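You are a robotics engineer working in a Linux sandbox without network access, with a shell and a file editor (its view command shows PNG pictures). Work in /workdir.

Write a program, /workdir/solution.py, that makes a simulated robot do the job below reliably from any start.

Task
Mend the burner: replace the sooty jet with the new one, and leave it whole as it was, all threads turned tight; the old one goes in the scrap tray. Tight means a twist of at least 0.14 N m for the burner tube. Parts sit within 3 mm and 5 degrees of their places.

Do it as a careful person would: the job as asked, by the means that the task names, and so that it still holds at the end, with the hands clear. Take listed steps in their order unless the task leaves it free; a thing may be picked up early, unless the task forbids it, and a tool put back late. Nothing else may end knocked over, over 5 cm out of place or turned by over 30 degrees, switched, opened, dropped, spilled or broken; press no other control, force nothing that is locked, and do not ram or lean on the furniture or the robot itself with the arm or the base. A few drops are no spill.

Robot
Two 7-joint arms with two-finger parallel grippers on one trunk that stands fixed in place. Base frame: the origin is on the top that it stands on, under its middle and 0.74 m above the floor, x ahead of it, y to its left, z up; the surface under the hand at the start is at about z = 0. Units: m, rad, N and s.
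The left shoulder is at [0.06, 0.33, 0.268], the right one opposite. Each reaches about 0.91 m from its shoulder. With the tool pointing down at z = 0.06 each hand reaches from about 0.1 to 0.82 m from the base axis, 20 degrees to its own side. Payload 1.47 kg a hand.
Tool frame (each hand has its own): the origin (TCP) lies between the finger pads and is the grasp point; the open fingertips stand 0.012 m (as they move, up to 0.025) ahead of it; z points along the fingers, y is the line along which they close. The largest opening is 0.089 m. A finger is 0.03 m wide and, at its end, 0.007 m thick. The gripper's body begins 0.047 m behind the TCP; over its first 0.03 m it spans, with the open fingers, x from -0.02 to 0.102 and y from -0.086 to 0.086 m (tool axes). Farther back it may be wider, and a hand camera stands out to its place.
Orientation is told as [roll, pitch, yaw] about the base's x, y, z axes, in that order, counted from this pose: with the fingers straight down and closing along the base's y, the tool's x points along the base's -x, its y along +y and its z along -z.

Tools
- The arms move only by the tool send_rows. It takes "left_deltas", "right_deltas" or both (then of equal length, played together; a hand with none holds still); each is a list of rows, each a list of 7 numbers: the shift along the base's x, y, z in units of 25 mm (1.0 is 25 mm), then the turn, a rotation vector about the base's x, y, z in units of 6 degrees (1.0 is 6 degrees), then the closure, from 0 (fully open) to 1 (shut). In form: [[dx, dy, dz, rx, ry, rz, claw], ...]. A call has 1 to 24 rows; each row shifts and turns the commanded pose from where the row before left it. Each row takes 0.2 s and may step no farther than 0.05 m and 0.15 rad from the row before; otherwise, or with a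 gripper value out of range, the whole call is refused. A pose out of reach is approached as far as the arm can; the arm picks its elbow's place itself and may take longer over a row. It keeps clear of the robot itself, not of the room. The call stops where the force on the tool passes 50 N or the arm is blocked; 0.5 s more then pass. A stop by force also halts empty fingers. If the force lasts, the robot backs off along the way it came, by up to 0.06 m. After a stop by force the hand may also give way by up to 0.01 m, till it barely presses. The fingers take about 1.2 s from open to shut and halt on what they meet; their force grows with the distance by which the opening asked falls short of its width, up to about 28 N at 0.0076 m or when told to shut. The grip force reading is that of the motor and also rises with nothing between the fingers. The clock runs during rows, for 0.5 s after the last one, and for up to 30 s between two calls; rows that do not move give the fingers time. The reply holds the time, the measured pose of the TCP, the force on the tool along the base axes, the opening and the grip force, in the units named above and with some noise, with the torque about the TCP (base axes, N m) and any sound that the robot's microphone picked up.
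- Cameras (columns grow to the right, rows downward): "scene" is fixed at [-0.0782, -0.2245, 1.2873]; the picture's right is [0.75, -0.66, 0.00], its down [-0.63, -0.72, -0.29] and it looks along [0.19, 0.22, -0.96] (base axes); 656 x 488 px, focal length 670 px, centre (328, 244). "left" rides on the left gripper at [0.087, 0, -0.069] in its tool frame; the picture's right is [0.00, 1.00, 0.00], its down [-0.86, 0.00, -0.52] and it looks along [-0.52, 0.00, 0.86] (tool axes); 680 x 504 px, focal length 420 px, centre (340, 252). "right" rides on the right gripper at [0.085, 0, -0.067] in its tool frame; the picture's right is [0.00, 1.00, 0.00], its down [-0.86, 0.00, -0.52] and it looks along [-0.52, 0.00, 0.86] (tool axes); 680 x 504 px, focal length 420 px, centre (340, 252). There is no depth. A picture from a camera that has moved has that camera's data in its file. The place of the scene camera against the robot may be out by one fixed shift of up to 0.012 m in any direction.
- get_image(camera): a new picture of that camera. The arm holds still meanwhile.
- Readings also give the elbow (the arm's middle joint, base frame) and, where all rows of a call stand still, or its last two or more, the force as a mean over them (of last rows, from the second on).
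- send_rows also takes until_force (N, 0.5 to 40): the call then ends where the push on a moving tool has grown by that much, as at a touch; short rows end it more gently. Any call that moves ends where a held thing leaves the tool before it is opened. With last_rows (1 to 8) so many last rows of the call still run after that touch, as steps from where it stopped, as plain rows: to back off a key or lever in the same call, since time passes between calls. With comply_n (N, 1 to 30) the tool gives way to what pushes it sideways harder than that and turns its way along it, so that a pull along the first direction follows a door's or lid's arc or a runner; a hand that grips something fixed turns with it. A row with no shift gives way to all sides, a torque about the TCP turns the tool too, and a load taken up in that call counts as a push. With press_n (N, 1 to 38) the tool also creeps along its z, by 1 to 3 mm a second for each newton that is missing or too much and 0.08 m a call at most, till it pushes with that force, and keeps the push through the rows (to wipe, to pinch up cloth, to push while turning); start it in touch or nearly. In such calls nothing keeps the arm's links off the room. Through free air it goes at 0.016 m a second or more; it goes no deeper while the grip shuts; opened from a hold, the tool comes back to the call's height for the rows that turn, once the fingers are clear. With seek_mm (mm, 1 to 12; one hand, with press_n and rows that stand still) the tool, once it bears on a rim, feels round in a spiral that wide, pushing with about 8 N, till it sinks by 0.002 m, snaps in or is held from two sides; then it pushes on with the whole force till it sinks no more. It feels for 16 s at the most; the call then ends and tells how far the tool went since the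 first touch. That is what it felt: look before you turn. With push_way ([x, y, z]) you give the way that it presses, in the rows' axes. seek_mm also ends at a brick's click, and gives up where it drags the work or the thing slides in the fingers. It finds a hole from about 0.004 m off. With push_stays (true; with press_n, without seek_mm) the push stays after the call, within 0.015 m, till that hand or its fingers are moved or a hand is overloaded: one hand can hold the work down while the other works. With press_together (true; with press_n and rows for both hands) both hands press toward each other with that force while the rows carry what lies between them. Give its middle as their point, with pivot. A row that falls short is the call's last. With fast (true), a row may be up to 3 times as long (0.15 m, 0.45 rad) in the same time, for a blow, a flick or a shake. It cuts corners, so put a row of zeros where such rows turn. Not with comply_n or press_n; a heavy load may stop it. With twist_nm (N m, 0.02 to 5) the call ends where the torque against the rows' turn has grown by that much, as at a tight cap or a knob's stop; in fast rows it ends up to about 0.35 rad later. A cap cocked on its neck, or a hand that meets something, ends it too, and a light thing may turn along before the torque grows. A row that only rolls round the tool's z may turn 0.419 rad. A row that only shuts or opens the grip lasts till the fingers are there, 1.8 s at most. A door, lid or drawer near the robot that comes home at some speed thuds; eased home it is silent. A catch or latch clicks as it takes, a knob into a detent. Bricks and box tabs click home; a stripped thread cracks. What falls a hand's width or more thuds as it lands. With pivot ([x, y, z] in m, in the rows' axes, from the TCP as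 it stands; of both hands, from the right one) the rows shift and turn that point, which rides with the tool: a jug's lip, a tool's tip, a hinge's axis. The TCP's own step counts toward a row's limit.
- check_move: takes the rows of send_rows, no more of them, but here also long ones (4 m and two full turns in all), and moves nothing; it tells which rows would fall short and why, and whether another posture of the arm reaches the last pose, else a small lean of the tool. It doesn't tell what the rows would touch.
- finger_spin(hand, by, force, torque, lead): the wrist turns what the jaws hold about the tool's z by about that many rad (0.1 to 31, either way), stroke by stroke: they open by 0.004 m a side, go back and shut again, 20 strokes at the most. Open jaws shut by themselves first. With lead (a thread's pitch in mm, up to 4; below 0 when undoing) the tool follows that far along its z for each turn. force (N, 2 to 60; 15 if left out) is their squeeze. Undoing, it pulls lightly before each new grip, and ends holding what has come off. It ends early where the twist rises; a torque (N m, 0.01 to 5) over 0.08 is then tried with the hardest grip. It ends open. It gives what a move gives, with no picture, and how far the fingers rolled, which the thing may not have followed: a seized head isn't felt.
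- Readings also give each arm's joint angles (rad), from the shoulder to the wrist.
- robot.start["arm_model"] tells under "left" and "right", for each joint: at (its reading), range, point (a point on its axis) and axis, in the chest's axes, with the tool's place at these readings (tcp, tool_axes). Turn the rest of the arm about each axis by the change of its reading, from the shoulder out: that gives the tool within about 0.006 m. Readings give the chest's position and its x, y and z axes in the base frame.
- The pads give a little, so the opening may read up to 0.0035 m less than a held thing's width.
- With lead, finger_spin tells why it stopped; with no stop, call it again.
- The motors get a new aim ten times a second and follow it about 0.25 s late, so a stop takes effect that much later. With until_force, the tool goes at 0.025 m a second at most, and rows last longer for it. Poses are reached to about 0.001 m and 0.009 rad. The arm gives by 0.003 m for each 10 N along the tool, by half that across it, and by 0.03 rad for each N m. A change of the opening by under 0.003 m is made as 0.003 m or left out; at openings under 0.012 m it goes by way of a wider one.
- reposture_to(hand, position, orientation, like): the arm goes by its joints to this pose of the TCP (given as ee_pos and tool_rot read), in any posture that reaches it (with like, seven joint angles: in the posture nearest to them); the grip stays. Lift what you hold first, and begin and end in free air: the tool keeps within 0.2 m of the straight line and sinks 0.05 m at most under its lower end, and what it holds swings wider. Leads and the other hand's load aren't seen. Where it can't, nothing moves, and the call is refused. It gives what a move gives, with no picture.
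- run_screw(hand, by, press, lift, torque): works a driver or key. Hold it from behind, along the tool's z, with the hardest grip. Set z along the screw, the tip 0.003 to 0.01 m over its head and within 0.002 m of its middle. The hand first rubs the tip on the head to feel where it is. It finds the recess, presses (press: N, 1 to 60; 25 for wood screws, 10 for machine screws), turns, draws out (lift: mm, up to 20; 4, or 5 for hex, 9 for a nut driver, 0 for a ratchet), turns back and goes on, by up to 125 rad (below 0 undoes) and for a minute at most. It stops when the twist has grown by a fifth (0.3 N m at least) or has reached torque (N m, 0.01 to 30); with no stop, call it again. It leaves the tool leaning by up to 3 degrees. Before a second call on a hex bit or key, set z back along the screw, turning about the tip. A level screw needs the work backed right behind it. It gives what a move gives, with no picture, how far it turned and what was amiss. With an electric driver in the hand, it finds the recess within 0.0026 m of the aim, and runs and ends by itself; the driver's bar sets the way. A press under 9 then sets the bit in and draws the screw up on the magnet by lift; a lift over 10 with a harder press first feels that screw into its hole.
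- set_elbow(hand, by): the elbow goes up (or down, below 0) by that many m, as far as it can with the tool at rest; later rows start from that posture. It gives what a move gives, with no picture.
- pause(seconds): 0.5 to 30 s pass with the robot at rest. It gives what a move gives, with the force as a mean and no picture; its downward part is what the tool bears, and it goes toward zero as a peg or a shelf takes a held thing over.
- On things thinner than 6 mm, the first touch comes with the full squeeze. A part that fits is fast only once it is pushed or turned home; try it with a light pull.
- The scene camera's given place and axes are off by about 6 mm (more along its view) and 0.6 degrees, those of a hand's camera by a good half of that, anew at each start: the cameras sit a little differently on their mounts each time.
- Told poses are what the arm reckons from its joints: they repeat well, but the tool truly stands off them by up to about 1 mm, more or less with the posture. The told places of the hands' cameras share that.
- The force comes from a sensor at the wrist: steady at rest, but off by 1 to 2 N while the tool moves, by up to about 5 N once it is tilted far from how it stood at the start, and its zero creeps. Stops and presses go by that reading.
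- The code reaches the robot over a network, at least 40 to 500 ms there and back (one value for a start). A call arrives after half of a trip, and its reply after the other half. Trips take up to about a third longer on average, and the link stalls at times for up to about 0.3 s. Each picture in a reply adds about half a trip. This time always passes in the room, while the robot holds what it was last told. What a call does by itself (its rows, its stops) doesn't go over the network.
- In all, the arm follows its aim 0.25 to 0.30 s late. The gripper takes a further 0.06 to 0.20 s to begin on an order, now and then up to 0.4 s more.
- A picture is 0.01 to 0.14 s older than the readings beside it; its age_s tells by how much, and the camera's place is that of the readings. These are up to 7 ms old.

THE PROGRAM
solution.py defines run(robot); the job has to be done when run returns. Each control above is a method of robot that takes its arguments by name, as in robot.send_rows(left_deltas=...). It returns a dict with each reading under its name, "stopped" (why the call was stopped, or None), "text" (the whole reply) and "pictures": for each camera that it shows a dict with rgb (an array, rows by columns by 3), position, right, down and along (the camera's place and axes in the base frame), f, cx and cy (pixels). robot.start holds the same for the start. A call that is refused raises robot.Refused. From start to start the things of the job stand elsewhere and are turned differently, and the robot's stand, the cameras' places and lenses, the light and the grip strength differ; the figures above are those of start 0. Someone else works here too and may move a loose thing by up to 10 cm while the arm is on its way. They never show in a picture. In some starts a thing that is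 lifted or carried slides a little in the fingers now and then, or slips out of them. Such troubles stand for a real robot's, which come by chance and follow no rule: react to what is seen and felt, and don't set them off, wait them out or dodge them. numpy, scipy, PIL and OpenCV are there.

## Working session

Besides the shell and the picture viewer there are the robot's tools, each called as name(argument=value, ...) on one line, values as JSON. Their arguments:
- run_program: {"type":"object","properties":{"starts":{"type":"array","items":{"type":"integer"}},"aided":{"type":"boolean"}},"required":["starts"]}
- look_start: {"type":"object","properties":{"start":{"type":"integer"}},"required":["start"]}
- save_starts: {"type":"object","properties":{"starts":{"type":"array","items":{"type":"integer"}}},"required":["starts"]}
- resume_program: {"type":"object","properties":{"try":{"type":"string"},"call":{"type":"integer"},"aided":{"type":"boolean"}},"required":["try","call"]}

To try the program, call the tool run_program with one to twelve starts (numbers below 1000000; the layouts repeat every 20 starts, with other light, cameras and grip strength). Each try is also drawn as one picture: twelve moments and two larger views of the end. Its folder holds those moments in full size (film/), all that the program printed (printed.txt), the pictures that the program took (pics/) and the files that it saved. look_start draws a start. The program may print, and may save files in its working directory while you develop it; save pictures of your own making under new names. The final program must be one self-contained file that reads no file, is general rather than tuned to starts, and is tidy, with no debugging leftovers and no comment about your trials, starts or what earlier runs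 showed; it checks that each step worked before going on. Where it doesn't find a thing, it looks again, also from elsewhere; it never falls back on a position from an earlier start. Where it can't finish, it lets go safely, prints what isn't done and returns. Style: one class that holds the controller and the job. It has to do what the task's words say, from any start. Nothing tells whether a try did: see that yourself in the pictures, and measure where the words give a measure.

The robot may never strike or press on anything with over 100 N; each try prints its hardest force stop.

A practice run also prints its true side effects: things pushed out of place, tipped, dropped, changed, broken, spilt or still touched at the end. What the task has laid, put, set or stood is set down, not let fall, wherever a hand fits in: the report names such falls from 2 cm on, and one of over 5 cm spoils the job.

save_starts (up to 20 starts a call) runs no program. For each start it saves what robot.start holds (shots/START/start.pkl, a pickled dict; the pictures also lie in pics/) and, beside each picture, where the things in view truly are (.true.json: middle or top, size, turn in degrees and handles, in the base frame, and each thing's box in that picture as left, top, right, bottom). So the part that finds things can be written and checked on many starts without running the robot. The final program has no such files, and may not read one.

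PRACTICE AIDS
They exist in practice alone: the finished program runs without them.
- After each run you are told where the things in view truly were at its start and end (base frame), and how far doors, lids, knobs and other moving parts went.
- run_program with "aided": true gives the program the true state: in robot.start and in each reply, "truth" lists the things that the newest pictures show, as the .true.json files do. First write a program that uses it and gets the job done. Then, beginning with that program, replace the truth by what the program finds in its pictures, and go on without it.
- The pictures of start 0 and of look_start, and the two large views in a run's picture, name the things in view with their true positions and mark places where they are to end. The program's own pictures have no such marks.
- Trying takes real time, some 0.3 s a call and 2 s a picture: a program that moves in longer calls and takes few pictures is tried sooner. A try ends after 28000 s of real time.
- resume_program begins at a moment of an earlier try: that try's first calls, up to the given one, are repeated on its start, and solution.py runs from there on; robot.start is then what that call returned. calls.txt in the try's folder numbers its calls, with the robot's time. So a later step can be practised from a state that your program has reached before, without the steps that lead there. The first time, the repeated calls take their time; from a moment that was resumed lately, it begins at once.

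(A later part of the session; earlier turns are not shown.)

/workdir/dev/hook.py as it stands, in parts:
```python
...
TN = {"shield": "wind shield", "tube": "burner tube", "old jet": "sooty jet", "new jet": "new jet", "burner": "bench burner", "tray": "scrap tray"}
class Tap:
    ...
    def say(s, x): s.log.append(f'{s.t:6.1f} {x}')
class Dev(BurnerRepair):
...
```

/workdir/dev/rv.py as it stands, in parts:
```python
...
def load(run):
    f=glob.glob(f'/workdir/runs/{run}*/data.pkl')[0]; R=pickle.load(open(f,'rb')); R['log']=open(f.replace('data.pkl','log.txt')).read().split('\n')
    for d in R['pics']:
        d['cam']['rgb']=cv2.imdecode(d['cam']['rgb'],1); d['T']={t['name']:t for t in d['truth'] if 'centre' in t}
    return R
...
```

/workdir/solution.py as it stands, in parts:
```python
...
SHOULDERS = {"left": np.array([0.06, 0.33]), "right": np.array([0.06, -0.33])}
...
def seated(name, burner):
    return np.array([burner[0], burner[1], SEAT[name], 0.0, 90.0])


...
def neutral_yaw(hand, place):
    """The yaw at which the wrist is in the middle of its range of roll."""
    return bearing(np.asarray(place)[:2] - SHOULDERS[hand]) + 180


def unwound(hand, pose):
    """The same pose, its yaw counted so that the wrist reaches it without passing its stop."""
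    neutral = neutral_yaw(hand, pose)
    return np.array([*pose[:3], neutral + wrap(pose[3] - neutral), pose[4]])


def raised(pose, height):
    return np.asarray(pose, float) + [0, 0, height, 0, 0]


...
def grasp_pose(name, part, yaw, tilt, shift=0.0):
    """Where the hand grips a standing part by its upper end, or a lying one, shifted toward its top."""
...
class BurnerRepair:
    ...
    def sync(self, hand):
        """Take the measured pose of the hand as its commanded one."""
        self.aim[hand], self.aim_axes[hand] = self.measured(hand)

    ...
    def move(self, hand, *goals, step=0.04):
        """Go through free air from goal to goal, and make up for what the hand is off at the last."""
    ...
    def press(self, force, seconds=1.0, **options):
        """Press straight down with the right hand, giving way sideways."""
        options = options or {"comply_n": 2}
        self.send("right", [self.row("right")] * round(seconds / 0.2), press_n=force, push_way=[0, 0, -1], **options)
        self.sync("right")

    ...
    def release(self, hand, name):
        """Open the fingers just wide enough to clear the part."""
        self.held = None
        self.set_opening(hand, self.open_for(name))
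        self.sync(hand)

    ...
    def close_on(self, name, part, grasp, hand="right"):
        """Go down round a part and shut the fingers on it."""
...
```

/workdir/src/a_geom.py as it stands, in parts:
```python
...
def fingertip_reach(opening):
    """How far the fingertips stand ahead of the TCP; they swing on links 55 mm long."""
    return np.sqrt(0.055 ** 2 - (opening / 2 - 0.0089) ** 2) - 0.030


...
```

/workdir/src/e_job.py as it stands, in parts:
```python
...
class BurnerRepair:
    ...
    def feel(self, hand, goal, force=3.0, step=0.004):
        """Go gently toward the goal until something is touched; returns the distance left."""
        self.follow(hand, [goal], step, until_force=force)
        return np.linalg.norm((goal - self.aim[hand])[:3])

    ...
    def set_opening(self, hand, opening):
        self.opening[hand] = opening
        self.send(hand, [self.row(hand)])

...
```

```bash
cd /workdir; sed -n '/## scrap_old_jet/,$p' runs/043_start142/log.txt | grep -v "pic " | cut -c1-230 | head -44; echo =========; sed -n '/## fit_new_jet/,$p' runs/043_start146/log.txt | grep -v "pic " | cut -c1-260 | head -50
```

```text
 160.3 ## scrap_old_jet call 101
 166.2 r n24  p=[277.2  86.9 184.3] r=[   0.1   -7.4 -168.8] F=[0.7, 0.3, -0.7] Tz=-0.02 op=28.5 q7=15 
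 169.4 r n13  p=[235.8  90.9 184.5] r=[  0.3 -11.9  94.8] F=[-0.5, -0.3, -0.2] Tz=-0.03 op=28.5 q7=105 
 170.3 r n1  p=[236.2  90.  184.6] r=[ -0.2 -12.1  95. ] F=[0.0, -0.3, -0.5] Tz=-0.02 op=28.5 q7=105 
 173.9 l n14  p=[285.  199.7 182. ] r=[   0.2  -42.1 -115.2] F=[0.4, 0.3, -0.4] Tz=-0.04 op=88.9 q7=38 
 175.2 l n3  p=[259.5 144.7 114.9] r=[   0.1  -41.9 -114.9] F=[0.2, 0.6, -0.1] Tz=0.0 op=88.9 q7=37 
 175.2 # confirm burner [235.9  95.   38.    0.   90. ] q=0.83 err [0.9 0.  0. ] y-90 t0
 176.3 l n1  p=[252.7 129.8  96.4] r=[   0.2  -41.8 -115. ] F=[0.6, 0.1, 0.2] Tz=-0.04 op=88.9 q7=36 
 178.8 l n9 {'until_force': 4} p=[240.1 103.1  62.5] r=[   0.2  -41.8 -114.9] F=[0.0, 0.4, -0.4] Tz=0.01 op=88.9 q7=32 
 181.2 l n1  p=[239.5 103.4  62.6] r=[   0.   -41.8 -114.9] F=[-2.3, 3.8, 1.2] Tz=0.08 op=75.3 q7=32 
 182.2 r n1  p=[236.1  90.3 144.3] r=[ -0.2 -12.1  95. ] F=[0.0, -0.7, -0.1] Tz=-0.02 op=28.5 q7=103 
 182.2 # confirm burner [236.   94.8  38.    0.   90. ] q=0.74 err [ 1.  -0.2  0. ] y-90 t0
 183.3 r n1  p=[236.2  89.5 128.7] r=[ -0.1 -12.   95. ] F=[-0.3, -0.5, -0.2] Tz=-0.04 op=28.5 q7=103 
 184.9 r n5 {'until_force': 3.0} p=[236.5  90.  104.6] r=[ -0.2 -12.1  95. ] F=[0.1, -0.2, -0.4] Tz=-0.01 op=28.5 q7=101 
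 186.4 r n1  p=[236.1  90.  104.6] r=[ -0.1 -12.   95. ] F=[-1.3, -0.9, -0.2] Tz=-0.02 op=13.7 q7=101 
 188.7 r n8  p=[236.7  89.7 134.4] r=[ -0.2 -12.1  95. ] F=[-0.1, -0.1, -0.1] Tz=-0.02 op=13.7 q7=103 heard: pop
 189.9 l n1  p=[239.8 102.8  62.4] r=[   0.1  -41.8 -114.9] F=[0.0, 0.3, 0.0] Tz=0.01 op=88.9 q7=32 
 191.2 l n3  p=[272.3 174.4 150.4] r=[   0.2  -41.7 -114.8] F=[0.4, -0.1, -0.1] Tz=-0.06 op=88.9 q7=38 
 195.1 l n16  p=[249.2 579.9 330.4] r=[   0.1   -0.4 -127. ] F=[0.1, 0.1, -0.5] Tz=0.01 op=88.9 q7=8 
 195.1 check: right hand would fall short: row 5, 6 (row 5: the arm would meet the other arm; short by 0.012 m and 0.0 rad; no clear posture reaches the last pose f
 195.1 check: right hand would fall short: row 2, 3, 4, 5, 6 (row 2: the arm would meet the other arm; short by 0.039 m and 0.209 rad; no clear posture reaches the 
 195.1 check: right hand would fall short: row 7 (row 7: the arm would meet the other arm; short by 0.108 m and 0.0 rad; no clear posture reaches the last pose from
 195.1 check: right hand would fall short: row 2, 3, 4, 5, 6 (row 2: the arm would meet the other arm; short by 0.041 m and 0.105 rad; no clear posture reaches the 
 195.1 check: right hand would fall short: row 2, 3, 4, 5, 6 (row 2: the arm would meet the other arm; short by 0.063 m and 0.349 rad; no clear posture reaches the 
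 195.1 check: right hand would fall short: row 2, 3, 4, 5, 6 (row 2: the arm would meet the other arm; short by 0.062 m and 0.175 rad; no clear posture reaches the 
 195.1 check: right hand would fall short: row 3, 4, 5, 6, 7 (row 3: the arm would meet the other arm; short by 0.062 m and 0.506 rad; no clear posture reaches the 
 195.1 check: right hand would fall short: row 5, 6, 7, 8, 9, 10, 11 (row 5: the arm would meet the other arm; short by 0.016 m and 0.419 rad; no clear posture reac
 195.1 #! the hand does not get at the tray
 201.7 r n24  p=[206.4  -0.2 278.2] r=[  -0.1   -0.8 -121.6] F=[0.7, 0.2, -0.7] Tz=-0.02 op=13.7 q7=-15 
 202.5 r n1  p=[205.2  -4.8 277.9] r=[  -0.2    0.  -114.1] F=[0.5, 0.6, -0.5] Tz=-0.04 op=13.7 q7=-23 
 202.5 check: right hand would fall short: row 3, 4, 5, 6, 7, 8 (row 3: the arm would meet the other arm; short by 0.035 m and 0.175 rad; no clear posture reaches t
 202.5 check: right hand would fall short: row 3, 4, 5, 6, 7, 8 (row 3: the arm would meet the other arm; short by 0.029 m and 0.192 rad; no clear posture reaches t
 202.5 check: right hand would fall short: row 3, 4, 5, 6, 7, 8 (row 3: the arm would meet the other arm; short by 0.031 m and 0.192 rad; no clear posture reaches t
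 202.5 check: right hand would fall short: row 4, 5, 6, 7, 8, 9 (row 4: the arm would meet the other arm; short by 0.031 m and 0.262 rad; no clear posture reaches t
 202.5 check: right hand would fall short: row 3, 4, 5, 6, 7, 8 (row 3: the arm would meet the other arm; short by 0.041 m and 0.175 rad; no clear posture reaches t
 202.5 check: right hand would fall short: row 3, 4, 5, 6, 7, 8 (row 3: the arm would meet the other arm; short by 0.041 m and 0.262 rad; no clear posture reaches t
 202.5 check: right hand would fall short: row 4, 5, 6, 7, 8, 9 (row 4: the arm would meet the other arm; short by 0.045 m and 0.384 rad; no clear posture reaches t
 202.5 check: right hand would fall short: row 2, 3, 4, 5, 6, 7, 8 (row 2: the arm would meet the other arm; short by 0.035 m and 0.279 rad; no clear posture reache
 202.5 #! the hand does not get at the tray
 204.8 r n2  p=[205.3  -4.6 278. ] r=[  -0.2    0.  -114.2] F=[0.4, 0.5, -0.7] Tz=-0.04 op=13.7 q7=-22 
 204.8 check: right hand would fall short: row 3, 4, 5, 6, 7, 8 (row 3: the arm would meet the other arm; short by 0.034 m and 0.157 rad; no clear posture reaches t
 204.8 check: right hand would fall short: row 3, 4, 5, 6, 7, 8 (row 3: the arm would meet the other arm; short by 0.028 m and 0.175 rad; no clear posture reaches t
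 204.8 check: right hand would fall short: row 3, 4, 5, 6, 7, 8 (row 3: the arm would meet the other arm; short by 0.029 m and 0.192 rad; no clear posture reaches t
 204.8 check: right hand would fall short: row 4, 5, 6, 7, 8, 9 (row 4: the arm would meet the other arm; short by 0.03 m and 0.262 rad; no clear posture reaches th
=========
 228.6 ## fit_new_jet call 180
 228.6 check: right hand would fall short: row 3, 4, 5, 6, 7, 8, 9, 10 (row 3: the arm would meet the other arm; short by 0.044 m and 0.541 rad; another posture of 
 228.6 check: right hand would fall short: row 4, 5, 6, 7, 8, 9, 10, 11, 12 (row 4: the arm would meet the other arm; short by 0.035 m and 0.454 rad; another postur
 228.6 check: right hand would fall short: row 2, 3, 4, 5, 6, 7 (row 2: the arm would meet the other arm; short by 0.051 m and 0.07 rad; another posture of the arm 
 228.6 check: right hand would fall short: row 2, 3, 4, 5, 6, 7 (row 2: the arm would meet the other arm; short by 0.057 m and 0.07 rad; no clear posture reaches th
 228.6 check: right hand would fall short: row 3, 4, 5, 6, 7, 8, 9, 10 (row 3: the arm would meet the other arm; short by 0.034 m and 0.419 rad; no clear posture re
 228.6 check: right hand would fall short: row 2, 3, 4, 5, 6, 7 (row 2: the arm would meet the other arm; short by 0.04 m and 0.052 rad; another posture of the arm 
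 228.6 check: right hand would fall short: row 2, 3, 4, 5, 6, 7 (row 2: the arm would meet the other arm; short by 0.071 m and 0.035 rad; no clear posture reaches t
 228.6 check: right hand would fall short: row 2, 3, 4, 5, 6, 7 (row 2: the arm would meet the other arm; short by 0.072 m and 0.035 rad; no clear posture reaches t
 228.6 check: right hand would fall short: row 2, 3, 4, 5, 6, 7 (row 2: the arm would meet the other arm; short by 0.071 m and 0.035 rad; no clear posture reaches t
 228.6 check: right hand would fall short: row 2, 3, 4, 5, 6, 7, 8, 9 (row 2: the arm would meet the other arm; short by 0.035 m and 0.419 rad; no clear posture rea
 228.6 check: right hand would fall short: row 3, 4, 5, 6, 7, 8, 9, 10 (row 3: the arm would meet the other arm; short by 0.034 m and 0.419 rad; no clear posture re
 228.6 check: right hand would fall short: row 2, 3, 4, 5, 6, 7 (row 2: the arm would meet the other arm; short by 0.071 m and 0.419 rad; no clear posture reaches t
 228.6 check: right hand would fall short: row 3, 4, 5, 6, 7, 8 (row 3: the arm would meet the other arm; short by 0.082 m and 0.489 rad; no clear posture reaches t
 228.6 check: right hand would fall short: row 3, 4, 5, 6, 7, 8, 9, 10 (row 3: the arm would meet the other arm; short by 0.019 m and 0.227 rad; no clear posture re
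 228.6 check: right hand would fall short: row 2, 3, 4, 5, 6, 7 (row 2: the arm would meet the other arm; short by 0.061 m and 0.367 rad; no clear posture reaches t
 228.6 check: right hand would fall short: row 2, 3, 4, 5, 6, 7, 8, 9 (row 2: the arm would meet the other arm; short by 0.02 m and 0.244 rad; no clear posture reac
 228.6 check: right hand would fall short: row 2, 3, 4, 5, 6, 7, 8, 9, 10, 11 (row 2: the arm would meet the other arm; short by 0.007 m and 0.14 rad; no clear post
 228.6 check: right hand would fall short: row 4, 5, 6, 7, 8, 9, 10, 11, 12 (row 4: the arm would meet the other arm; short by 0.01 m and 0.175 rad; no clear postur
 228.6 check: right hand would fall short: row 3, 4, 5, 6, 7, 8, 9, 10 (row 3: the arm would meet the other arm; short by 0.029 m and 0.367 rad; no clear posture re
 228.6 check: right hand would fall short: row 3, 4, 5, 6, 7, 8, 9, 10, 11 (row 3: the arm would meet the other arm; short by 0.024 m and 0.454 rad; no clear postur
 228.6 check: right hand would fall short: row 6, 7, 8, 9, 10, 11, 12, 13, 14 (row 6: the arm would meet the other arm; short by 0.029 m and 0.541 rad; no clear pos
 228.6 check: right hand would fall short: row 3, 4, 5, 6, 7, 8, 9 (row 3: the arm would meet the other arm; short by 0.05 m and 0.611 rad; no clear posture reaches
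 228.6 check: right hand would fall short: row 3, 4, 5, 6, 7, 8, 9, 10 (row 3: the arm would meet the other arm; short by 0.01 m and 0.122 rad; no clear posture rea
 228.6 check: right hand would fall short: row 2, 3, 4, 5, 6, 7 (row 2: the arm would meet the other arm; short by 0.083 m and 0.105 rad; no clear posture reaches t
 228.6 check: right hand would fall short: row 2, 3, 4, 5, 6, 7 (row 2: the arm would meet the other arm; short by 0.082 m and 0.105 rad; no clear posture reaches t
 228.6 check: right hand would fall short: row 3, 4, 5, 6, 7, 8, 9, 10 (row 3: the arm would meet the other arm; short by 0.023 m and 0.279 rad; no clear posture re
 228.6 check: right hand would fall short: row 4, 5, 6, 7, 8, 9, 10 (row 4: the arm would meet the other arm; short by 0.047 m and 0.576 rad; no clear posture reach
 228.6 check: right hand would fall short: row 2, 3, 4, 5, 6, 7 (row 2: the arm would meet the other arm; short by 0.082 m and 0.105 rad; no clear posture reaches t
 228.6 check: right hand would fall short: row 4, 5, 6, 7, 8, 9, 10 (row 4: the arm would meet the other arm; short by 0.049 m and 0.593 rad; no clear posture reach
 228.6 check: right hand would fall short: row 3, 4, 5, 6, 7, 8, 9, 10 (row 3: the arm would meet the other arm; short by 0.009 m and 0.105 rad; no clear posture re
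 228.6 check: right hand would fall short: row 1, 2, 3, 4, 5, 6, 7 (row 1: the arm would meet the other arm; short by 0.01 m and 0.017 rad; no clear posture reaches
 228.6 check: right hand would fall short: row 1, 2, 3, 4, 5, 6, 7 (row 1: the arm would meet the other arm; short by 0.01 m and 0.017 rad; no clear posture reaches
 228.6 check: right hand would fall short: row 1, 2, 3, 4, 5, 6, 7 (row 1: the arm would meet the other arm; short by 0.01 m and 0.017 rad; no clear posture reaches
 239.0 r n24  p=[263.8 303.9 289.7] r=[  0.1  -0.3 119.9] F=[0.5, -0.2, 0.0] Tz=0.0 op=27.9 q7=122 right hand out of reach, approached as far as the arm can: row 5 (row 5: the arm is stretched; short by 0.011 m and 0.0 rad)
 239.0 #! the right hand did not get where it was sent
 242.0 r n9 {'fast': True} p=[304.9  44.5 277.3] r=[  -0.1    0.  -123.3] F=[0.2, -0.2, 0.1] Tz=0.0 op=27.9 q7=-15 
 246.1 r n16  p=[ 70.4 151.1  67.6] r=[  0.4  45.  -67.9] F=[0.2, -0.4, -0.6] Tz=-0.01 op=27.9 q7=-161 
 247.0 r n1  p=[ 69.1 150.5  67.8] r=[ -0.3  44.7 -67.9] F=[-0.4, -0.2, -0.5] Tz=-0.04 op=27.9 q7=-159 
 247.0 # confirm new jet [ 66.2 157.6   6.  291.3   0. ] q=0.71 err [ 0.2 -0.4  0. ] y38 t90
 248.3 r n1  p=[ 69.5 149.3  53.1] r=[ -0.3  44.8 -68.9] F=[-0.4, -0.4, -0.4] Tz=-0.06 op=27.9 q7=-164 
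 250.0 r n5 {'until_force': 3.0} p=[ 68.9 149.7  29.7] r=[ -0.3  44.7 -68.9] F=[0.2, -0.1, -0.2] Tz=0.0 op=27.9 q7=-165 
 251.6 r n1  p=[ 69.  149.7  29.8] r=[ -0.2  44.7 -68.8] F=[0.2, -0.2, 0.1] Tz=-0.02 op=13.7 q7=-165 
 251.6 check: right hand would fall short: row 2, 3, 4, 5, 6, 7, 8 (row 2: the arm would meet the other arm; short by 0.06 m and 0.349 rad; no clear posture reaches
 251.6 check: right hand would fall short: row 2, 3, 4, 5, 6, 7, 8 (row 2: the arm would meet the other arm; short by 0.058 m and 0.349 rad; no clear posture reache
 251.6 check: right hand would fall short: row 2, 3, 4, 5, 6, 7, 8 (row 2: the arm would meet the other arm; short by 0.057 m and 0.349 rad; another posture of the 
 251.6 check: right hand would fall short: row 2, 3, 4, 5, 6, 7, 8 (row 2: the arm would meet the other arm; short by 0.059 m and 0.367 rad; no clear posture reache
 251.6 check: right hand would fall short: row 2, 3, 4, 5, 6, 7, 8 (row 2: the arm would meet the other arm; short by 0.056 m and 0.367 rad; another posture of the 
 251.6 check: right hand would fall short: row 4 (row 4: the arm would meet the robot's body; short by 0.018 m and 0.244 rad; another posture of the arm reaches the
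 255.8 r n24  p=[ 98.3 146.6 175.8] r=[ -0.1  35.1 -90.5] F=[-0.3, -0.5, -0.5] Tz=-0.03 op=13.7 q7=-47 right hand out of reach, approached as far as the arm can: row 8 (row 8: the arm would meet the other arm; short by 0.007 m and 0.087 rad)
```

```bash
cd /workdir; cat dev/n.sh; dev/n.sh 043 140 | cut -c1-170
```

```text
#!/bin/bash
# notes of a run: dev/n.sh 032 [start] [from] [to]
for f in /workdir/runs/$1_start$2*/log.txt; do echo "== $f" | sed 's/.*runs.//'; awk -v a=${3:-0} -v b=${4:-99999} '$1>=a && $1<=b && $2 ~ /^#/' $f | sed -E 's/ +/ /g; s/\[ /[/g; s/ 38\. 0\. 90\. ?\]/]/; s/\. /  /g; s/ +/ /g' | cut -c1-${W:-170}; done
043_start140/log.txt
 0.0 ## survey call 0
 22.2 # peaks burner [280 45.] 0.37; [525 300.] 0.29; [490 -40.] 0.27; [470 90.] 0.24;
 22.2 # survey burner [285.6 44.3] q=0.77 err [0.6 -0.7 0 ] y-90 t0
 33.4 # calibrated burner [285.5 44.3] q=0.77 err [0.5 -0.7 0 ] y-90 t0
 33.4 # peaks tray [225 210.] 0.55; [195 205.] 0.51; [220 165.] 0.41;
 33.4 # likely tray [215 204 9 0 90.] 0.66; [210 204 9 -0 90.] 0.45; [215 180 9 0 90.] 0.20;
 33.4 # peaks new jet [110 -130.] 0.58; [285 50.] 0.13; [625 -225.] 0.11;
 33.4 ## look_at_new_jet call 26
 49.0 # brass new jet [112.8 -131 6 209.7 0 ] q=0.91 err [-0.2 -0 0 ] y-45 t90
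 49.0 # find new jet [112.8 -131 6 209.7 0 ] q=0.61 err [-0.2 -0 0 ] y-45 t90
 49.0 ## take_off_shield call 34
 52.0 # confirm burner [285.7 44.4] q=0.90 err [0.7 -0.6 0 ] y-90 t0
 67.0 # confirm shield [180.2 9.7 51 260.2 90 ] q=0.64 err [0.2 -0.3 0 ] y-40 t0
 67.0 ## take_off_tube call 46
 73.3 # confirm burner [285.2 44.3] q=0.84 err [0.2 -0.7 0 ] y-90 t0
 89.1 # confirm burner [285.3 43.9] q=0.83 err [0.3 -1.1 0 ] y-90 t0
 102.9 # confirm burner [285.5 44.] q=0.83 err [0.5 -1 0 ] y-90 t0
 116.1 # confirm burner [285.4 44.2] q=0.83 err [0.4 -0.8 0 ] y-90 t0
 130.2 # confirm burner [285.6 44.] q=0.82 err [0.6 -1 0 ] y-90 t0
 141.3 # weight None None q=1.70 
 143.8 # weight None None q=1.10 
 152.1 # confirm tube [229.7 -30.3 40 345.9 90 ] q=0.74 err [-0.3 -0.3 0 ] y125 t0
 152.1 ## scrap_old_jet call 100
 166.6 # confirm burner [285.5 43.8] q=0.82 err [0.5 -1.2 0 ] y-90 t0
 172.6 # confirm burner [286 43.8] q=0.75 err [1 -1.2 0 ] y-90 t0
 187.5 # confirm tray [215.1 204.1 9 -0.9 90 ] q=0.43 err [0.1 -0.9 0 ] y-90 t0
 193.9 # in tray old jet [209.6 230.3 9 129.2 0 ] q=0.63 err [-0.4 0.3 -1 ] y38 t90
 193.9 ## fit_new_jet call 129
 204.7 # confirm new jet [112.6 -131 6 208.9 0 ] q=0.74 err [-0.4 0 0 ] y-45 t90
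 228.8 # confirm new jet [359.8 -60 6 -60.6 0 ] q=0.66 err [0.8 -1 0 ] y46 t90
 238.0 # confirm new jet [359.6 -59.3 6 -60.7 0 ] q=0.69 err [0.6 -0.3 0 ] y46 t90
 246.5 # grip new jet [286.4 44.7 107.6 240.3 89.6] q=0.51 err [0.4 -0.3 0.6] y61 t1 BEFORE err [0.3 -0.5 0.4] y61 t1
 246.5 # confirm burner [286.5 43.9] q=0.44 err [0.5 -0.1 0 ] y-89 t0
 259.4 # confirm burner [286.4 43.5] q=0.84 err [0.4 -0.5 0 ] y-89 t0
 259.4 # seat new jet [286.5 43.5 88 0 90 ] q=0.68 err [0.5 -0.5 1 ] y61 t1
 273.8 # confirm burner [285.3 39.] q=0.83 err [1.3 -0 0 ] y-89 t0
 273.8 # seat new jet [285.5 38.8 84.1 0 90 ] q=0.58 err [0.5 -1.2 -0.9] y61 t5
 273.8 ## screw_on_tube call 180
 277.4 # confirm tube [229.5 -30 40 345.9 90 ] q=0.72 err [-0.5 -0 0 ] y125 t0
 285.2 # grip tube [284.5 39 153.5 310.8 90.6] q=0.77 err [-0.5 0 -0.5] y135 t0 BEFORE err [-0.4 -0.1 -0.2] y135 t0
 285.2 # confirm burner [284.4 39.] q=0.77 err [0.4 0 0 ] y-89 t0
 302.2 # confirm burner [284.3 38.8] q=0.68 err [-0.7 -0.2 0 ] y-90 t0
 318.2 # confirm burner [282 36.] q=0.66 err [0 -1 0.] y-89 t0
 331.2 # confirm burner [282 36.1] q=0.70 err [0 -0.9 0 ] y-89 t0
 346.8 # confirm burner [281.8 35.9] q=0.68 err [-0.2 -1.1 0 ] y-89 t0
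 358.3 # torques [0.0, 0.16, 0.18, 0.21, 0.24, 0.26]
 362.1 # confirm burner [282.1 35.9] q=0.79 err [0.1 -0.1 0 ] y-89 t0
 362.1 # seat tube [282.1 36.2 104 0 90 ] q=0.78 err [0.1 0.2 0 ] y140 t0
 362.1 ## put_shield_back call 241
 364.6 # confirm shield [171.4 11 51 81 90 ] q=0.10 err [48.4 -39 0 ] y-40 t0
 364.6 #! the shield is not where it was
 386.2 # likely shield [-20 6 27 180 0.] 0.31; [125 49 51 0 90.] 0.57; [-25 -274 27 163 0.] 0.22; [44 -402 27 299 0.] 0.17; [23 -81 27 101 0.] 0.18; [329 -428 27 282 0.] 
 401.0 # find shield [124.1 49.8 51 0 90 ] q=0.57 err [1.1 -0.2 0 ] y-40 t0
 403.6 # confirm shield [123.7 49.6 51 0 90 ] q=0.66 err [0.7 -0.4 0 ] y-40 t0
 413.4 # grip shield [281.6 35.8 214.1 279.3 90.6] q=0.71 err [-0.4 0.8 0.1] y-91 t0 BEFORE err [-0.3 0.3 -0.4] y-91 t0
 413.4 # confirm burner [282.5 36.] q=0.82 err [0.5 -0 0 ] y-89 t0
 425.6 # confirm burner [282.2 35.9] q=0.87 err [0.2 -0.1 0 ] y-89 t0
 425.6 # seat shield [282.4 35.1 108.6 0 90 ] q=0.63 err [0.4 0.1 -0.4] y-91 t0
```

```bash
cd /workdir; awk '$1>=251.7' runs/043_start146/log.txt | grep -v "pic " | cut -c1-330 | head -14; echo; awk '$1>=246 && $1<=275' runs/043_start140/log.txt | grep -v "pic " | cut -c1-230; echo; sed -n '/## fit_new_jet/,/## screw_on/p' runs/043_start153/log.txt | grep -v "pic " | cut -c1-230 | tail -22
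```

```text
 255.8 r n24  p=[ 98.3 146.6 175.8] r=[ -0.1  35.1 -90.5] F=[-0.3, -0.5, -0.5] Tz=-0.03 op=13.7 q7=-47 right hand out of reach, approached as far as the arm can: row 8 (row 8: the arm would meet the other arm; short by 0.007 m and 0.087 rad)
 255.8 #! the right hand did not get where it was sent
 256.8 r n10  p=[ 98.4 146.6 176.4] r=[ -0.2  35.1 -90.6] F=[-0.1, -0.5, -0.6] Tz=-0.01 op=13.7 q7=-47 right hand out of reach, approached as far as the arm can: row 1 (row 1: the arm would meet the other arm; short by 0.033 m and 0.0 rad)
 257.7 r n10  p=[ 98.3 146.6 176.4] r=[ -0.2  35.1 -90.6] F=[-0.2, -0.5, -0.6] Tz=-0.01 op=13.7 q7=-47 right hand out of reach, approached as far as the arm can: row 1 (row 1: the arm would meet the other arm; short by 0.034 m and 0.0 rad)
 258.6 r n10  p=[ 98.3 146.6 176.4] r=[ -0.2  35.1 -90.6] F=[-0.1, -0.5, -0.6] Tz=-0.01 op=13.7 q7=-47 right hand out of reach, approached as far as the arm can: row 1 (row 1: the arm would meet the other arm; short by 0.034 m and 0.0 rad)
 259.6 r n10  p=[ 98.3 146.6 176.4] r=[ -0.2  35.1 -90.6] F=[0.0, -0.5, -0.6] Tz=0.0 op=13.7 q7=-47 right hand out of reach, approached as far as the arm can: row 1 (row 1: the arm would meet the other arm; short by 0.034 m and 0.0 rad)
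 260.5 r n10  p=[ 98.3 146.6 176.4] r=[ -0.2  35.1 -90.6] F=[-0.1, -0.5, -0.7] Tz=-0.01 op=13.7 q7=-47 right hand out of reach, approached as far as the arm can: row 1 (row 1: the arm would meet the other arm; short by 0.034 m and 0.0 rad)
 261.4 r n10  p=[ 98.3 146.6 176.4] r=[ -0.2  35.1 -90.6] F=[-0.2, -0.4, -0.7] Tz=-0.01 op=13.7 q7=-47 right hand out of reach, approached as far as the arm can: row 1 (row 1: the arm would meet the other arm; short by 0.034 m and 0.0 rad)
 262.4 r n10  p=[ 98.3 146.6 176.4] r=[ -0.2  35.1 -90.6] F=[0.0, -0.5, -0.6] Tz=0.0 op=13.7 q7=-47 right hand out of reach, approached as far as the arm can: row 1 (row 1: the arm would meet the other arm; short by 0.034 m and 0.0 rad)
 263.4 r n10  p=[ 98.3 146.6 176.4] r=[ -0.2  35.1 -90.6] F=[0.0, -0.5, -0.7] Tz=0.0 op=13.7 q7=-47 right hand out of reach, approached as far as the arm can: row 1 (row 1: the arm would meet the other arm; short by 0.034 m and 0.0 rad)
 264.3 r n10  p=[ 98.3 146.6 176.4] r=[ -0.2  35.1 -90.6] F=[-0.1, -0.6, -0.6] Tz=-0.01 op=13.7 q7=-47 right hand out of reach, approached as far as the arm can: row 1 (row 1: the arm would meet the other arm; short by 0.034 m and 0.0 rad)
 265.2 r n10  p=[ 98.3 146.6 176.4] r=[ -0.2  35.1 -90.6] F=[-0.1, -0.6, -0.6] Tz=-0.01 op=13.7 q7=-47 right hand out of reach, approached as far as the arm can: row 1 (row 1: the arm would meet the other arm; short by 0.034 m and 0.0 rad)
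 271.2 r n24 {'until_force': 3.0} p=[ 98.2 146.3  81.1] r=[ -0.1  35.1 -90.6] F=[-0.2, -0.4, -0.1] Tz=-0.02 op=13.7 q7=-71 
 275.1 r n13 {'until_force': 3.0} p=[ 98.5 146.3  31.6] r=[ -0.1  35.1 -90.6] F=[0.0, -0.4, 0.8] Tz=-0.01 op=13.7 q7=-48 stopped in row 13 (right hand): the force on the tool changed by as much as was asked; the commanded pose now lies on the row's line, as far along as the tool g

 246.5 r n19  p=[298.1  65.2 116.2] r=[  -0.2  -44.9 -119.6] F=[-0.9, 0.3, -0.7] Tz=0.11 op=13.6 q7=23 
 246.5 # grip new jet [286.4  44.7 107.6 240.3  89.6] q=0.51 err [ 0.4 -0.3  0.6] y61 t1 BEFORE err [ 0.3 -0.5  0.4] y61 t1
 246.5 # confirm burner [286.5  43.9  38.    0.   90. ] q=0.44 err [ 0.5 -0.1  0. ] y-89 t0
 247.6 r n1  p=[298.2  65.2 116.1] r=[  -0.2  -45.4 -119.6] F=[-0.9, 0.2, -0.5] Tz=0.11 op=13.6 q7=23 
 248.4 r n1  p=[297.7  64.3 114.7] r=[   0.2  -45.3 -120.1] F=[-0.6, 0.7, -0.4] Tz=0.1 op=13.6 q7=23 
 250.9 r n13 {'until_force': 3.0} p=[298.   64.3  99.3] r=[   0.1  -45.3 -120. ] F=[-0.4, 0.3, 0.0] Tz=0.12 op=13.6 q7=23 stopped in row 10 (right hand): the force on the tool changed by as much as was asked; the commanded pose no
 252.5 r n5 {'press_n': 7, 'comply_n': 2} p=[298.   64.4  95.8] r=[   0.1  -45.4 -120. ] F=[0.4, 1.3, 5.0] Tz=0.14 op=13.6 q7=23 
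 254.1 r n5 {'press_n': 1, 'comply_n': 2} p=[298.   64.5  95.7] r=[   0.1  -45.5 -120. ] F=[-0.3, 0.5, 2.8] Tz=0.13 op=13.6 q7=23 
 255.3 r n1  p=[298.   64.7  94.9] r=[   0.1  -45.5 -120. ] F=[-0.9, 0.3, -0.2] Tz=0.12 op=27.6 q7=23 
 256.2 r n1  p=[297.7  63.8 135.1] r=[   0.1  -45.3 -120. ] F=[-0.8, 0.2, -0.3] Tz=0.08 op=27.6 q7=23 
 257.0 r n1  p=[297.6  65.1 134.2] r=[   0.2  -45.6 -120. ] F=[-0.7, 0.4, -0.2] Tz=0.09 op=27.6 q7=23 
 259.4 r n8  p=[286.3  44.  149.6] r=[  -0.2   -0.1 -120. ] F=[-0.3, 0.2, -0.2] Tz=0.02 op=27.6 q7=26 
 259.4 # confirm burner [286.4  43.5  38.    0.   90. ] q=0.84 err [ 0.4 -0.5  0. ] y-89 t0
 259.4 # seat new jet [286.5  43.5  88.    0.   90. ] q=0.68 err [ 0.5 -0.5  1. ] y61 t1
 260.4 r n1  p=[286.5  44.  136.1] r=[  -0.1   -0.1 -120. ] F=[-0.1, 0.1, -0.2] Tz=0.03 op=27.6 q7=26 
 262.0 r n5 {'until_force': 3.0} p=[286.1  43.5 111.8] r=[  -0.1   -0.1 -120. ] F=[-0.1, -0.1, -0.3] Tz=0.02 op=27.6 q7=27 
 263.4 r n1  p=[286.2  43.4 111.7] r=[  -0.1   -0.1 -120. ] F=[0.0, -0.1, -0.3] Tz=0.03 op=13.6 q7=27 
 265.6 r n8 {'press_n': 18, 'comply_n': 2} p=[287.1  45.5 106.9] r=[  -0.1    0.3 -119.9] F=[-1.7, -2.0, 16.1] Tz=0.02 op=13.6 q7=28 
 267.8 r n8 {'press_n': 24, 'comply_n': 2} p=[287.3  45.9 100.9] r=[   0.     0.4 -119.9] F=[-1.1, -2.1, 23.3] Tz=0.02 op=13.6 q7=28 
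 270.0 r n8 {'press_n': 30, 'comply_n': 2} p=[287.3  46.  100.9] r=[   0.     0.2 -119.9] F=[-0.6, -1.1, 28.9] Tz=-0.05 op=13.6 q7=28 
 271.6 r n5 {'press_n': 1, 'comply_n': 2} p=[286.2  41.5 101.1] r=[   0.    -0.3 -119.9] F=[0.8, 2.2, 2.1] Tz=0.02 op=13.6 q7=28 
 272.8 r n1  p=[285.5  40.6 100. ] r=[   0.    -0.4 -119.9] F=[-0.2, 0.0, -0.4] Tz=0.02 op=27.9 q7=28 
 273.8 r n2  p=[285.8  43.3 150. ] r=[   0.     0.  -120.3] F=[-0.2, -0.1, -0.4] Tz=0.03 op=27.9 q7=25 
 273.8 # confirm burner [285.3  39.   38.    0.   90. ] q=0.83 err [ 1.3 -0.   0. ] y-89 t0
 273.8 # seat new jet [285.5  38.8  84.1   0.   90. ] q=0.58 err [ 0.5 -1.2 -0.9] y61 t5
 273.8 ## screw_on_tube call 180

 270.0 # confirm burner [234.7 144.8  38.    0.   90. ] q=0.39 err [-1.3 -0.2  0. ] y-90 t0
 271.4 r n1  p=[212.8 145.2 115.3] r=[  0.1 -45.    0. ] F=[0.4, -1.3, -0.4] Tz=0.18 op=13.6 q7=-55 
 274.3 r n13 {'until_force': 3.0} p=[212.2 145.1  98.1] r=[  0.1 -45.    0. ] F=[0.0, -1.2, 0.5] Tz=0.17 op=13.6 q7=-54 stopped in row 11 (right hand): the force on the tool changed by as much as was asked; the commanded pose now 
 276.1 r n5 {'press_n': 7, 'comply_n': 2} p=[212.2 145.1  95.1] r=[  0.1 -45.3  -0.1] F=[-0.5, -3.5, 6.3] Tz=0.12 op=13.6 q7=-53 
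 277.9 r n5 {'press_n': 1, 'comply_n': 2} p=[212.3 145.   95.2] r=[  0.1 -45.1   0. ] F=[0.5, -1.4, 0.5] Tz=0.17 op=13.6 q7=-53 
 279.2 r n1  p=[212.3 145.   95.1] r=[  0.1 -45.1   0. ] F=[0.3, -1.3, 0.1] Tz=0.19 op=27.5 q7=-53 
 280.2 r n1  p=[212.6 144.5 135.7] r=[  0.1 -45.    0.1] F=[0.3, -1.4, -0.6] Tz=0.19 op=27.5 q7=-57 
 282.8 r n8  p=[235.8 144.5 150.8] r=[-0.2 -0.1  0.2] F=[-0.2, -0.5, -0.5] Tz=0.01 op=27.5 q7=-114 
 283.8 r n1  p=[235.9 145.6 149.7] r=[-0.1  0.3 -0.4] F=[-0.2, -0.2, -0.4] Tz=0.01 op=27.5 q7=-114 
 283.8 # confirm burner [235.7 145.2  38.    0.   90. ] q=0.73 err [-0.3  0.2  0. ] y-90 t0
 283.8 # seat new jet [235.7 145.1  88.3   0.   90. ] q=0.66 err [-0.3  0.1  1.3] y-180 t0
 285.2 r n1  p=[236.3 145.3 136.2] r=[-0.2  0.3 -0.3] F=[-0.2, -0.7, -0.5] Tz=0.01 op=27.5 q7=-115 
 287.0 r n5 {'until_force': 3.0} p=[235.6 145.5 112.3] r=[-0.1  0.3 -0.3] F=[-0.5, -0.3, 0.0] Tz=0.01 op=27.5 q7=-116 
 288.6 r n1  p=[235.5 145.2 112.1] r=[-0.1  0.3 -0.3] F=[-0.5, -0.5, -0.2] Tz=0.02 op=13.6 q7=-116 
 290.9 r n8 {'press_n': 18, 'comply_n': 2} p=[235.6 145.  104.5] r=[ 0.3  0.1 -0.4] F=[-0.2, -1.4, 14.8] Tz=0.0 op=13.6 q7=-116 heard: snap
 292.7 r n5 {'press_n': 1, 'comply_n': 2} p=[235.2 144.3 104.4] r=[ 0.1  0.  -0.3] F=[-0.5, -0.2, 2.6] Tz=0.0 op=13.6 q7=-116 
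 294.1 r n1  p=[235.2 143.6 102.6] r=[-0.4  0.  -0.3] F=[-0.5, -0.5, -0.6] Tz=0.01 op=27.5 q7=-116 
 295.2 r n2  p=[235.9 144.1 149.3] r=[0.4 0.  0.2] F=[-0.9, -0.6, 0.0] Tz=0.01 op=27.5 q7=-115 
 296.2 r n1  p=[235.8 145.5 150.5] r=[-0.2  0.1 -0.3] F=[-0.3, -0.9, -0.1] Tz=0.01 op=27.5 q7=-114 
 296.2 # confirm burner [235.3 144.4  38.    0.   90. ] q=0.74 err [0.3 0.4 0. ] y-90 t0
 296.2 # seat new jet [235.3 144.4  82.2   0.   90. ] q=0.53 err [0.3 0.4 1.2] y-180 t0
 296.2 ## screw_on_tube call 186
```

```bash
cd /workdir; sed -n '160,182p' runs/043_start140/calls.txt | cut -c1-150; sed -n '/## fit_new_jet/,/## screw_on/p' runs/036_start116/log.txt | grep -v "pic " | cut -c1-230 | tail -10
```

```text
160 247.6 s send_rows
161 248.4 s send_rows
162 250.9 s send_rows
163 252.5 s send_rows
164 254.1 s send_rows
165 255.3 s send_rows
166 256.2 s send_rows
167 257.0 s send_rows
168 257.1 s check_move
169 259.4 s send_rows
170 259.5 s get_image
171 260.4 s send_rows
172 262.0 s send_rows
173 263.4 s send_rows
174 265.6 s send_rows
175 267.8 s send_rows
176 270.0 s send_rows
177 271.6 s send_rows
178 272.8 s send_rows
179 273.8 s send_rows
180 273.9 s get_image
181 274.2 s check_move
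182 276.6 s send_rows
 233.5 r n1  p=[336.1 146.5 137.4] r=[ -0.1  -0.3 119.6] F=[-0.1, 0.1, -0.2] Tz=0.0 op=27.5 q7=125 
 235.1 r n5 {'until_force': 3.0} p=[336.  146.3 112.9] r=[ -0.1  -0.3 119.6] F=[-0.2, 0.0, 0.3] Tz=0.0 op=27.5 q7=125 
 236.5 r n1  p=[336.1 146.3 112.9] r=[ -0.1  -0.3 119.6] F=[-0.2, 0.3, 0.2] Tz=-0.01 op=13.9 q7=125 
 238.7 r n8 {'press_n': 18, 'comply_n': 2} p=[335.6 146.3 106.8] r=[ -0.1  -0.2 119.6] F=[-1.7, -1.9, 13.2] Tz=0.0 op=13.6 q7=125 heard: snap
 240.3 r n5 {'press_n': 1, 'comply_n': 2} p=[335.6 146.1 106.8] r=[  0.   -0.2 119.6] F=[0.7, 2.3, 2.6] Tz=0.0 op=13.6 q7=125 
 241.5 r n1  p=[335.1 144.8 104.8] r=[  0.5  -0.2 119.6] F=[-0.4, 0.0, 0.0] Tz=0.0 op=27.5 q7=125 
 242.5 r n2  p=[335.9 145.3 149.4] r=[ -0.2   0.1 120.1] F=[-0.3, 0.1, 0.1] Tz=0.0 op=27.5 q7=124 
 242.5 # confirm burner [336.3 146.9  38.    0.   90. ] q=0.83 err [0.3 0.9 0. ] y-90 t0
 242.5 # seat new jet [336.3 146.9  83.3   0.   90. ] q=0.47 err [0.3 0.9 2.3] y-60 t1
 242.5 ## screw_on_tube call 170
```

```bash
cd /workdir; cat > dev/x.py <<'E'

def run(robot):
    tap = Tap(robot); j = tap.job = Dev(tap)
    d = pickle.load(open(f'/workdir/runs/{XRUN[0]}/state_{XRUN[1]}.pkl', 'rb')); d.pop('n'); d.pop('state'); j.__dict__.update(d); j.room = j.room.astype(float)
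    for h in SHOULDERS: j.sync(h)
    j.held = None; j.opening['right'] = j.state['right_opening']
    def truth(n):
        tap.get_image(camera='right'); tap.say(f"TRUTH {n} {tap.truth[TN[n]]['centre']} tilt {tap.truth[TN[n]]['tilt']} yaw {tap.truth[TN[n]]['yaw']} burner {tap.truth[TN['burner']]['centre']} {tap.truth[TN['burner']]['yaw']}")
    try: experiment(j, truth)
    except Exception: print(traceback.format_exc()[-900:])
    open('log.txt', 'w').write('\n'.join(tap.log) + '\n')
    print('\n'.join(l[:200] for l in tap.log if 'pic ' not in l)[-5000:])
E
cat > dev/xb.sh <<'E'
#!/bin/bash
cd /workdir; cat src/[a-e]_*.py dev/hook.py dev/x.py - > solution.py; python -c "import ast;ast.parse(open('solution.py').read())"
E
chmod +x dev/xb.sh; dev/xb.sh <<'E'
XRUN=('043_start140','screw_on_tube')
def experiment(j, truth):
    name='new jet'; j.parts['burner'][:2]=[0.2864,0.0435]; jet=raised(seated(name,j.parts['burner']),0.006); j.opening['right']=0.028
    g=unwound('right',grasp_pose(name,jet,neutral_yaw('right',jet)-90,0)); j.move('right',raised(g,0.04)); truth(name)
    j.close_on(name,jet,g); truth(name)
    for f in (8,12,16,20):
        j.press(f,1.4); truth(name)
        if 'snap' in j.state['text']: break
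    j.press(1); j.release('right',name); j.move('right',raised(g,0.04)); truth(name)
E
```

```text
(no output)
```

resume_program(try="043_start140", call=170, aided=true)

```text
start 140: the program ran to its end; ended at 277 s after 16 calls; force stops 0; side effects: none; picture: runs/044_start140/film.png
truly, at the start (base frame, m): wind shield middle [0.285, 0.045, 0.109], turned -90.0 degrees; new jet middle [0.113, -0.131, 0.006], turned -45.0 degrees; burner tube middle [0.285, 0.045, 0.104], turned -90.0 degrees; scrap tray top [0.215, 0.205, 0.004], turned -90.0 degrees; small gas can middle [0.265, -0.235, 0.07], turned -90.0 degrees; bench burner middle [0.285, 0.045, 0.038], turned -90.0 degrees; burner leaflet middle [0.538, 0.105, 0.133], turned -84.0 degrees; scrap tray middle [0.215, 0.205, 0.009], turned -90.0 degrees; thumbtack middle [0.195, -0.355, 0.016], turned -90.0 degrees; refill leaflet middle [0.564, -0.445, 0.133], turned -90.0 degrees
truly, at the end (base frame, m): wind shield middle [0.123, 0.05, 0.051], turned -40.0 degrees; new jet middle [0.285, 0.043, 0.081], turned 59.0 degrees; burner tube middle [0.23, -0.03, 0.04], turned 125.0 degrees; sooty jet middle [0.21, 0.23, 0.01], turned 38.0 degrees; scrap tray top [0.215, 0.206, 0.004], turned -90.0 degrees; bench burner middle [0.285, 0.043, 0.038], turned -89.0 degrees; scrap tray middle [0.215, 0.206, 0.009], turned -90.0 degrees; burner leaflet middle [0.538, 0.105, 0.133], turned -84.0 degrees
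 262.8 r n13  p=[286.   43.9 151.1] r=[  0.2   0.  148.6] F=[0.0, 0.1, -0.3] Tz=0.03 op=27.6 q7=96 
 262.8 TRUTH new jet [0.286, 0.044, 0.087] tilt 1 yaw 61.0 burner [0.286, 0.044, 0.038] -89.0
 263.7 r n1  p=[286.3  44.4 135.2] r=[  0.2   0.  148.6] F=[0.0, 0.0, -0.1] Tz=0.02 op=27.6 q7=98 
 264.6 r n1  p=[286.   43.  134.9] r=[ -0.3   0.  148.7] F=[-0.5, -0.1, -0.2] Tz=0.01 op=27.6 q7=96 
 266.2 r n5 {'until_force': 3.0} p=[286.1  42.8 110.9] r=[ -0.3   0.  148.7] F=[-0.3, -0.1, -0.4] Tz=0.02 op=27.6 q7=102 
 267.6 r n1  p=[286.   42.8 110.9] r=[ -0.3   0.  148.7] F=[-0.2, -0.2, -0.3] Tz=0.02 op=12.1 q7=102 
 267.6 TRUTH new jet [0.286, 0.044, 0.087] tilt 2 yaw 60.0 burner [0.286, 0.044, 0.038] -89.0
 269.8 r n7 {'press_n': 8, 'comply_n': 2} p=[286.2  43.4 109.3] r=[ -0.5   0.  148.7] F=[-0.4, -0.5, 6.4] Tz=0.03 op=12.1 q7=103 
 269.8 TRUTH new jet [0.286, 0.044, 0.085] tilt 1 yaw 59.0 burner [0.286, 0.044, 0.038] -89.0
 271.9 r n7 {'press_n': 12, 'comply_n': 2} p=[286.2  43.2 104.7] r=[ -0.5   0.1 148.8] F=[-1.8, -3.0, 12.6] Tz=0.03 op=12.1 q7=103 heard: snap
 271.9 TRUTH new jet [0.286, 0.044, 0.081] tilt 0 yaw 59.0 burner [0.286, 0.044, 0.038] -89.0
 273.8 r n5 {'press_n': 1, 'comply_n': 2} p=[285.3  42.1 105. ] r=[  0.    0.  148.8] F=[-2.3, 0.0, 3.0] Tz=0.01 op=12.1 q7=103 
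 275.0 r n1  p=[285.   41.5 103.9] r=[  0.    0.  148.8] F=[-0.2, 0.1, -0.5] Tz=0.02 op=27.9 q7=103 
 276.1 r n2  p=[287.6  42.7 150.9] r=[ -0.1  -0.1 148.7] F=[0.0, -0.2, -0.1] Tz=-0.01 op=27.9 q7=83 
 276.9 r n1  p=[286.   43.7 151.1] r=[  0.    0.  148.8] F=[0.0, -0.1, -0.3] Tz=0.01 op=27.9 q7=84 
 276.9 TRUTH new jet [0.285, 0.043, 0.081] tilt 1 yaw 59.0 burner [0.285, 0.043, 0.038] -89.0
```

```bash
cd /workdir; dev/xb.sh <<'E'
XRUN=('043_start140','screw_on_tube')
def experiment(j, truth):
    name='new jet'; jet=raised(seated(name,j.parts['burner']),0.004); j.opening['right']=0.028
    g=unwound('right',grasp_pose(name,jet,neutral_yaw('right',jet)-90,0)); j.move('right',raised(g,0.04)); truth(name)
    j.close_on(name,jet,g); truth(name)
    for f in (12,16,20):
        j.press(f,1.4); truth(name)
        if 'snap' in j.state['text']: break
    j.press(1); j.release('right',name); j.move('right',raised(g,0.04)); truth(name)
    j.set_opening('right',0.0); top=raised(g,0.015+0.081+fingertip_reach(0)-g[2]); j.move('right',raised(top,0.012)); j.feel('right',raised(top,-0.004),force=2.5,step=0.002); j.press(3); j.robot.say(f'height {(j.aim["right"][2]-top[2])*1000:.1f}')
    j.move('right',raised(g,0.04)); truth(name)
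E
```

```text
(no output)
```

resume_program(try="043_start140", call=180, aided=true)

```text
start 140: the program ran to its end; ended at 296 s after 20 calls; force stops 0; side effects: none; picture: runs/045_start140/film.png
truly, at the start (base frame, m): wind shield middle [0.285, 0.045, 0.109], turned -90.0 degrees; new jet middle [0.113, -0.131, 0.006], turned -45.0 degrees; burner tube middle [0.285, 0.045, 0.104], turned -90.0 degrees; scrap tray top [0.215, 0.205, 0.004], turned -90.0 degrees; small gas can middle [0.265, -0.235, 0.07], turned -90.0 degrees; bench burner middle [0.285, 0.045, 0.038], turned -90.0 degrees; burner leaflet middle [0.538, 0.105, 0.133], turned -84.0 degrees; scrap tray middle [0.215, 0.205, 0.009], turned -90.0 degrees; thumbtack middle [0.195, -0.355, 0.016], turned -90.0 degrees; refill leaflet middle [0.564, -0.445, 0.133], turned -90.0 degrees
truly, at the end (base frame, m): wind shield middle [0.123, 0.05, 0.051], turned -40.0 degrees; new jet middle [0.284, 0.038, 0.081], turned 60.0 degrees; burner tube middle [0.23, -0.03, 0.04], turned 125.0 degrees; sooty jet middle [0.21, 0.23, 0.01], turned 38.0 degrees; scrap tray top [0.215, 0.206, 0.004], turned -90.0 degrees; bench burner middle [0.284, 0.038, 0.038], turned -89.0 degrees; scrap tray middle [0.215, 0.206, 0.009], turned -90.0 degrees; burner leaflet middle [0.538, 0.105, 0.133], turned -84.0 degrees
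 277.1 r n13  p=[286.2  38.3 148.4] r=[  0.1   0.  148.6] F=[-0.2, -0.2, -0.3] Tz=0.02 op=27.9 q7=96 
 278.0 r n1  p=[285.   39.3 149.4] r=[  0.1  -0.1 148.8] F=[-0.5, 0.2, -0.2] Tz=0.02 op=27.9 q7=96 
 278.0 TRUTH new jet [0.285, 0.04, 0.085] tilt 5 yaw 61.0 burner [0.284, 0.039, 0.038] -89.0
 279.1 r n1  p=[285.2  39.4 133.2] r=[ -0.2  -0.1 148.6] F=[-0.6, 0.5, -0.2] Tz=0.01 op=27.9 q7=93 
 280.7 r n5 {'until_force': 3.0} p=[285.   38.8 109.3] r=[ -0.2  -0.1 148.6] F=[-0.1, 0.1, 0.0] Tz=0.02 op=27.9 q7=101 
 281.9 r n1  p=[284.9  38.8 109.1] r=[ -0.2  -0.1 148.6] F=[0.2, 0.4, 0.0] Tz=0.03 op=12.1 q7=101 
 281.9 TRUTH new jet [0.285, 0.039, 0.086] tilt 1 yaw 61.0 burner [0.284, 0.039, 0.038] -89.0
 284.1 r n7 {'press_n': 12, 'comply_n': 2} p=[284.7  39.  104.4] r=[ -0.3   0.  148.7] F=[-1.8, -2.5, 12.5] Tz=0.04 op=12.1 q7=102 heard: snap
 284.1 TRUTH new jet [0.285, 0.039, 0.081] tilt 1 yaw 60.0 burner [0.284, 0.039, 0.038] -89.0
 285.8 r n5 {'press_n': 1, 'comply_n': 2} p=[284.1  37.9 104.2] r=[  0.1   0.1 148.7] F=[-0.8, -0.5, 3.4] Tz=0.02 op=12.1 q7=102 
 287.0 r n1  p=[284.1  38.3 103.2] r=[  0.1   0.1 148.7] F=[-0.1, 0.1, -0.3] Tz=0.02 op=27.9 q7=102 
 288.0 r n2  p=[285.1  38.6 148.9] r=[  0.    0.1 148.7] F=[-0.3, 0.2, -0.4] Tz=0.02 op=27.9 q7=84 
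 288.0 TRUTH new jet [0.284, 0.038, 0.081] tilt 1 yaw 60.0 burner [0.284, 0.038, 0.038] -89.0
 289.5 r n1  p=[285.1  38.5 148.8] r=[  0.    0.1 148.7] F=[-0.2, 0.1, -0.3] Tz=0.01 op=0.0 q7=84 
 290.4 r n1  p=[285.4  38.1 132.5] r=[  0.    0.1 148.7] F=[-0.2, 0.1, -0.2] Tz=0.01 op=0.0 q7=92 
 291.2 r n1  p=[285.   39.5 132.5] r=[  0.1  -0.4 148.2] F=[-0.2, 0.0, -0.3] Tz=0.01 op=0.0 q7=93 
 293.6 r n9 {'until_force': 2.5} p=[285.2  39.6 120.6] r=[  0.1  -0.5 148.3] F=[-0.6, -0.1, 0.7] Tz=0.03 op=0.0 q7=97 stopped in row 9 (right hand): the force on the tool changed by as much as was ask
 295.2 r n5 {'press_n': 3, 'comply_n': 2} p=[285.3  39.5 120.5] r=[  0.1  -0.4 148.2] F=[-1.0, -0.9, 3.2] Tz=0.02 op=0.0 q7=97 
 295.2 height 0.2
 296.0 r n1  p=[285.   38.8 148.6] r=[ -0.2   0.2 148.8] F=[-0.9, 0.3, 0.1] Tz=0.02 op=0.0 q7=85 
 296.0 TRUTH new jet [0.284, 0.038, 0.081] tilt 1 yaw 60.0 burner [0.284, 0.038, 0.038] -89.0
```

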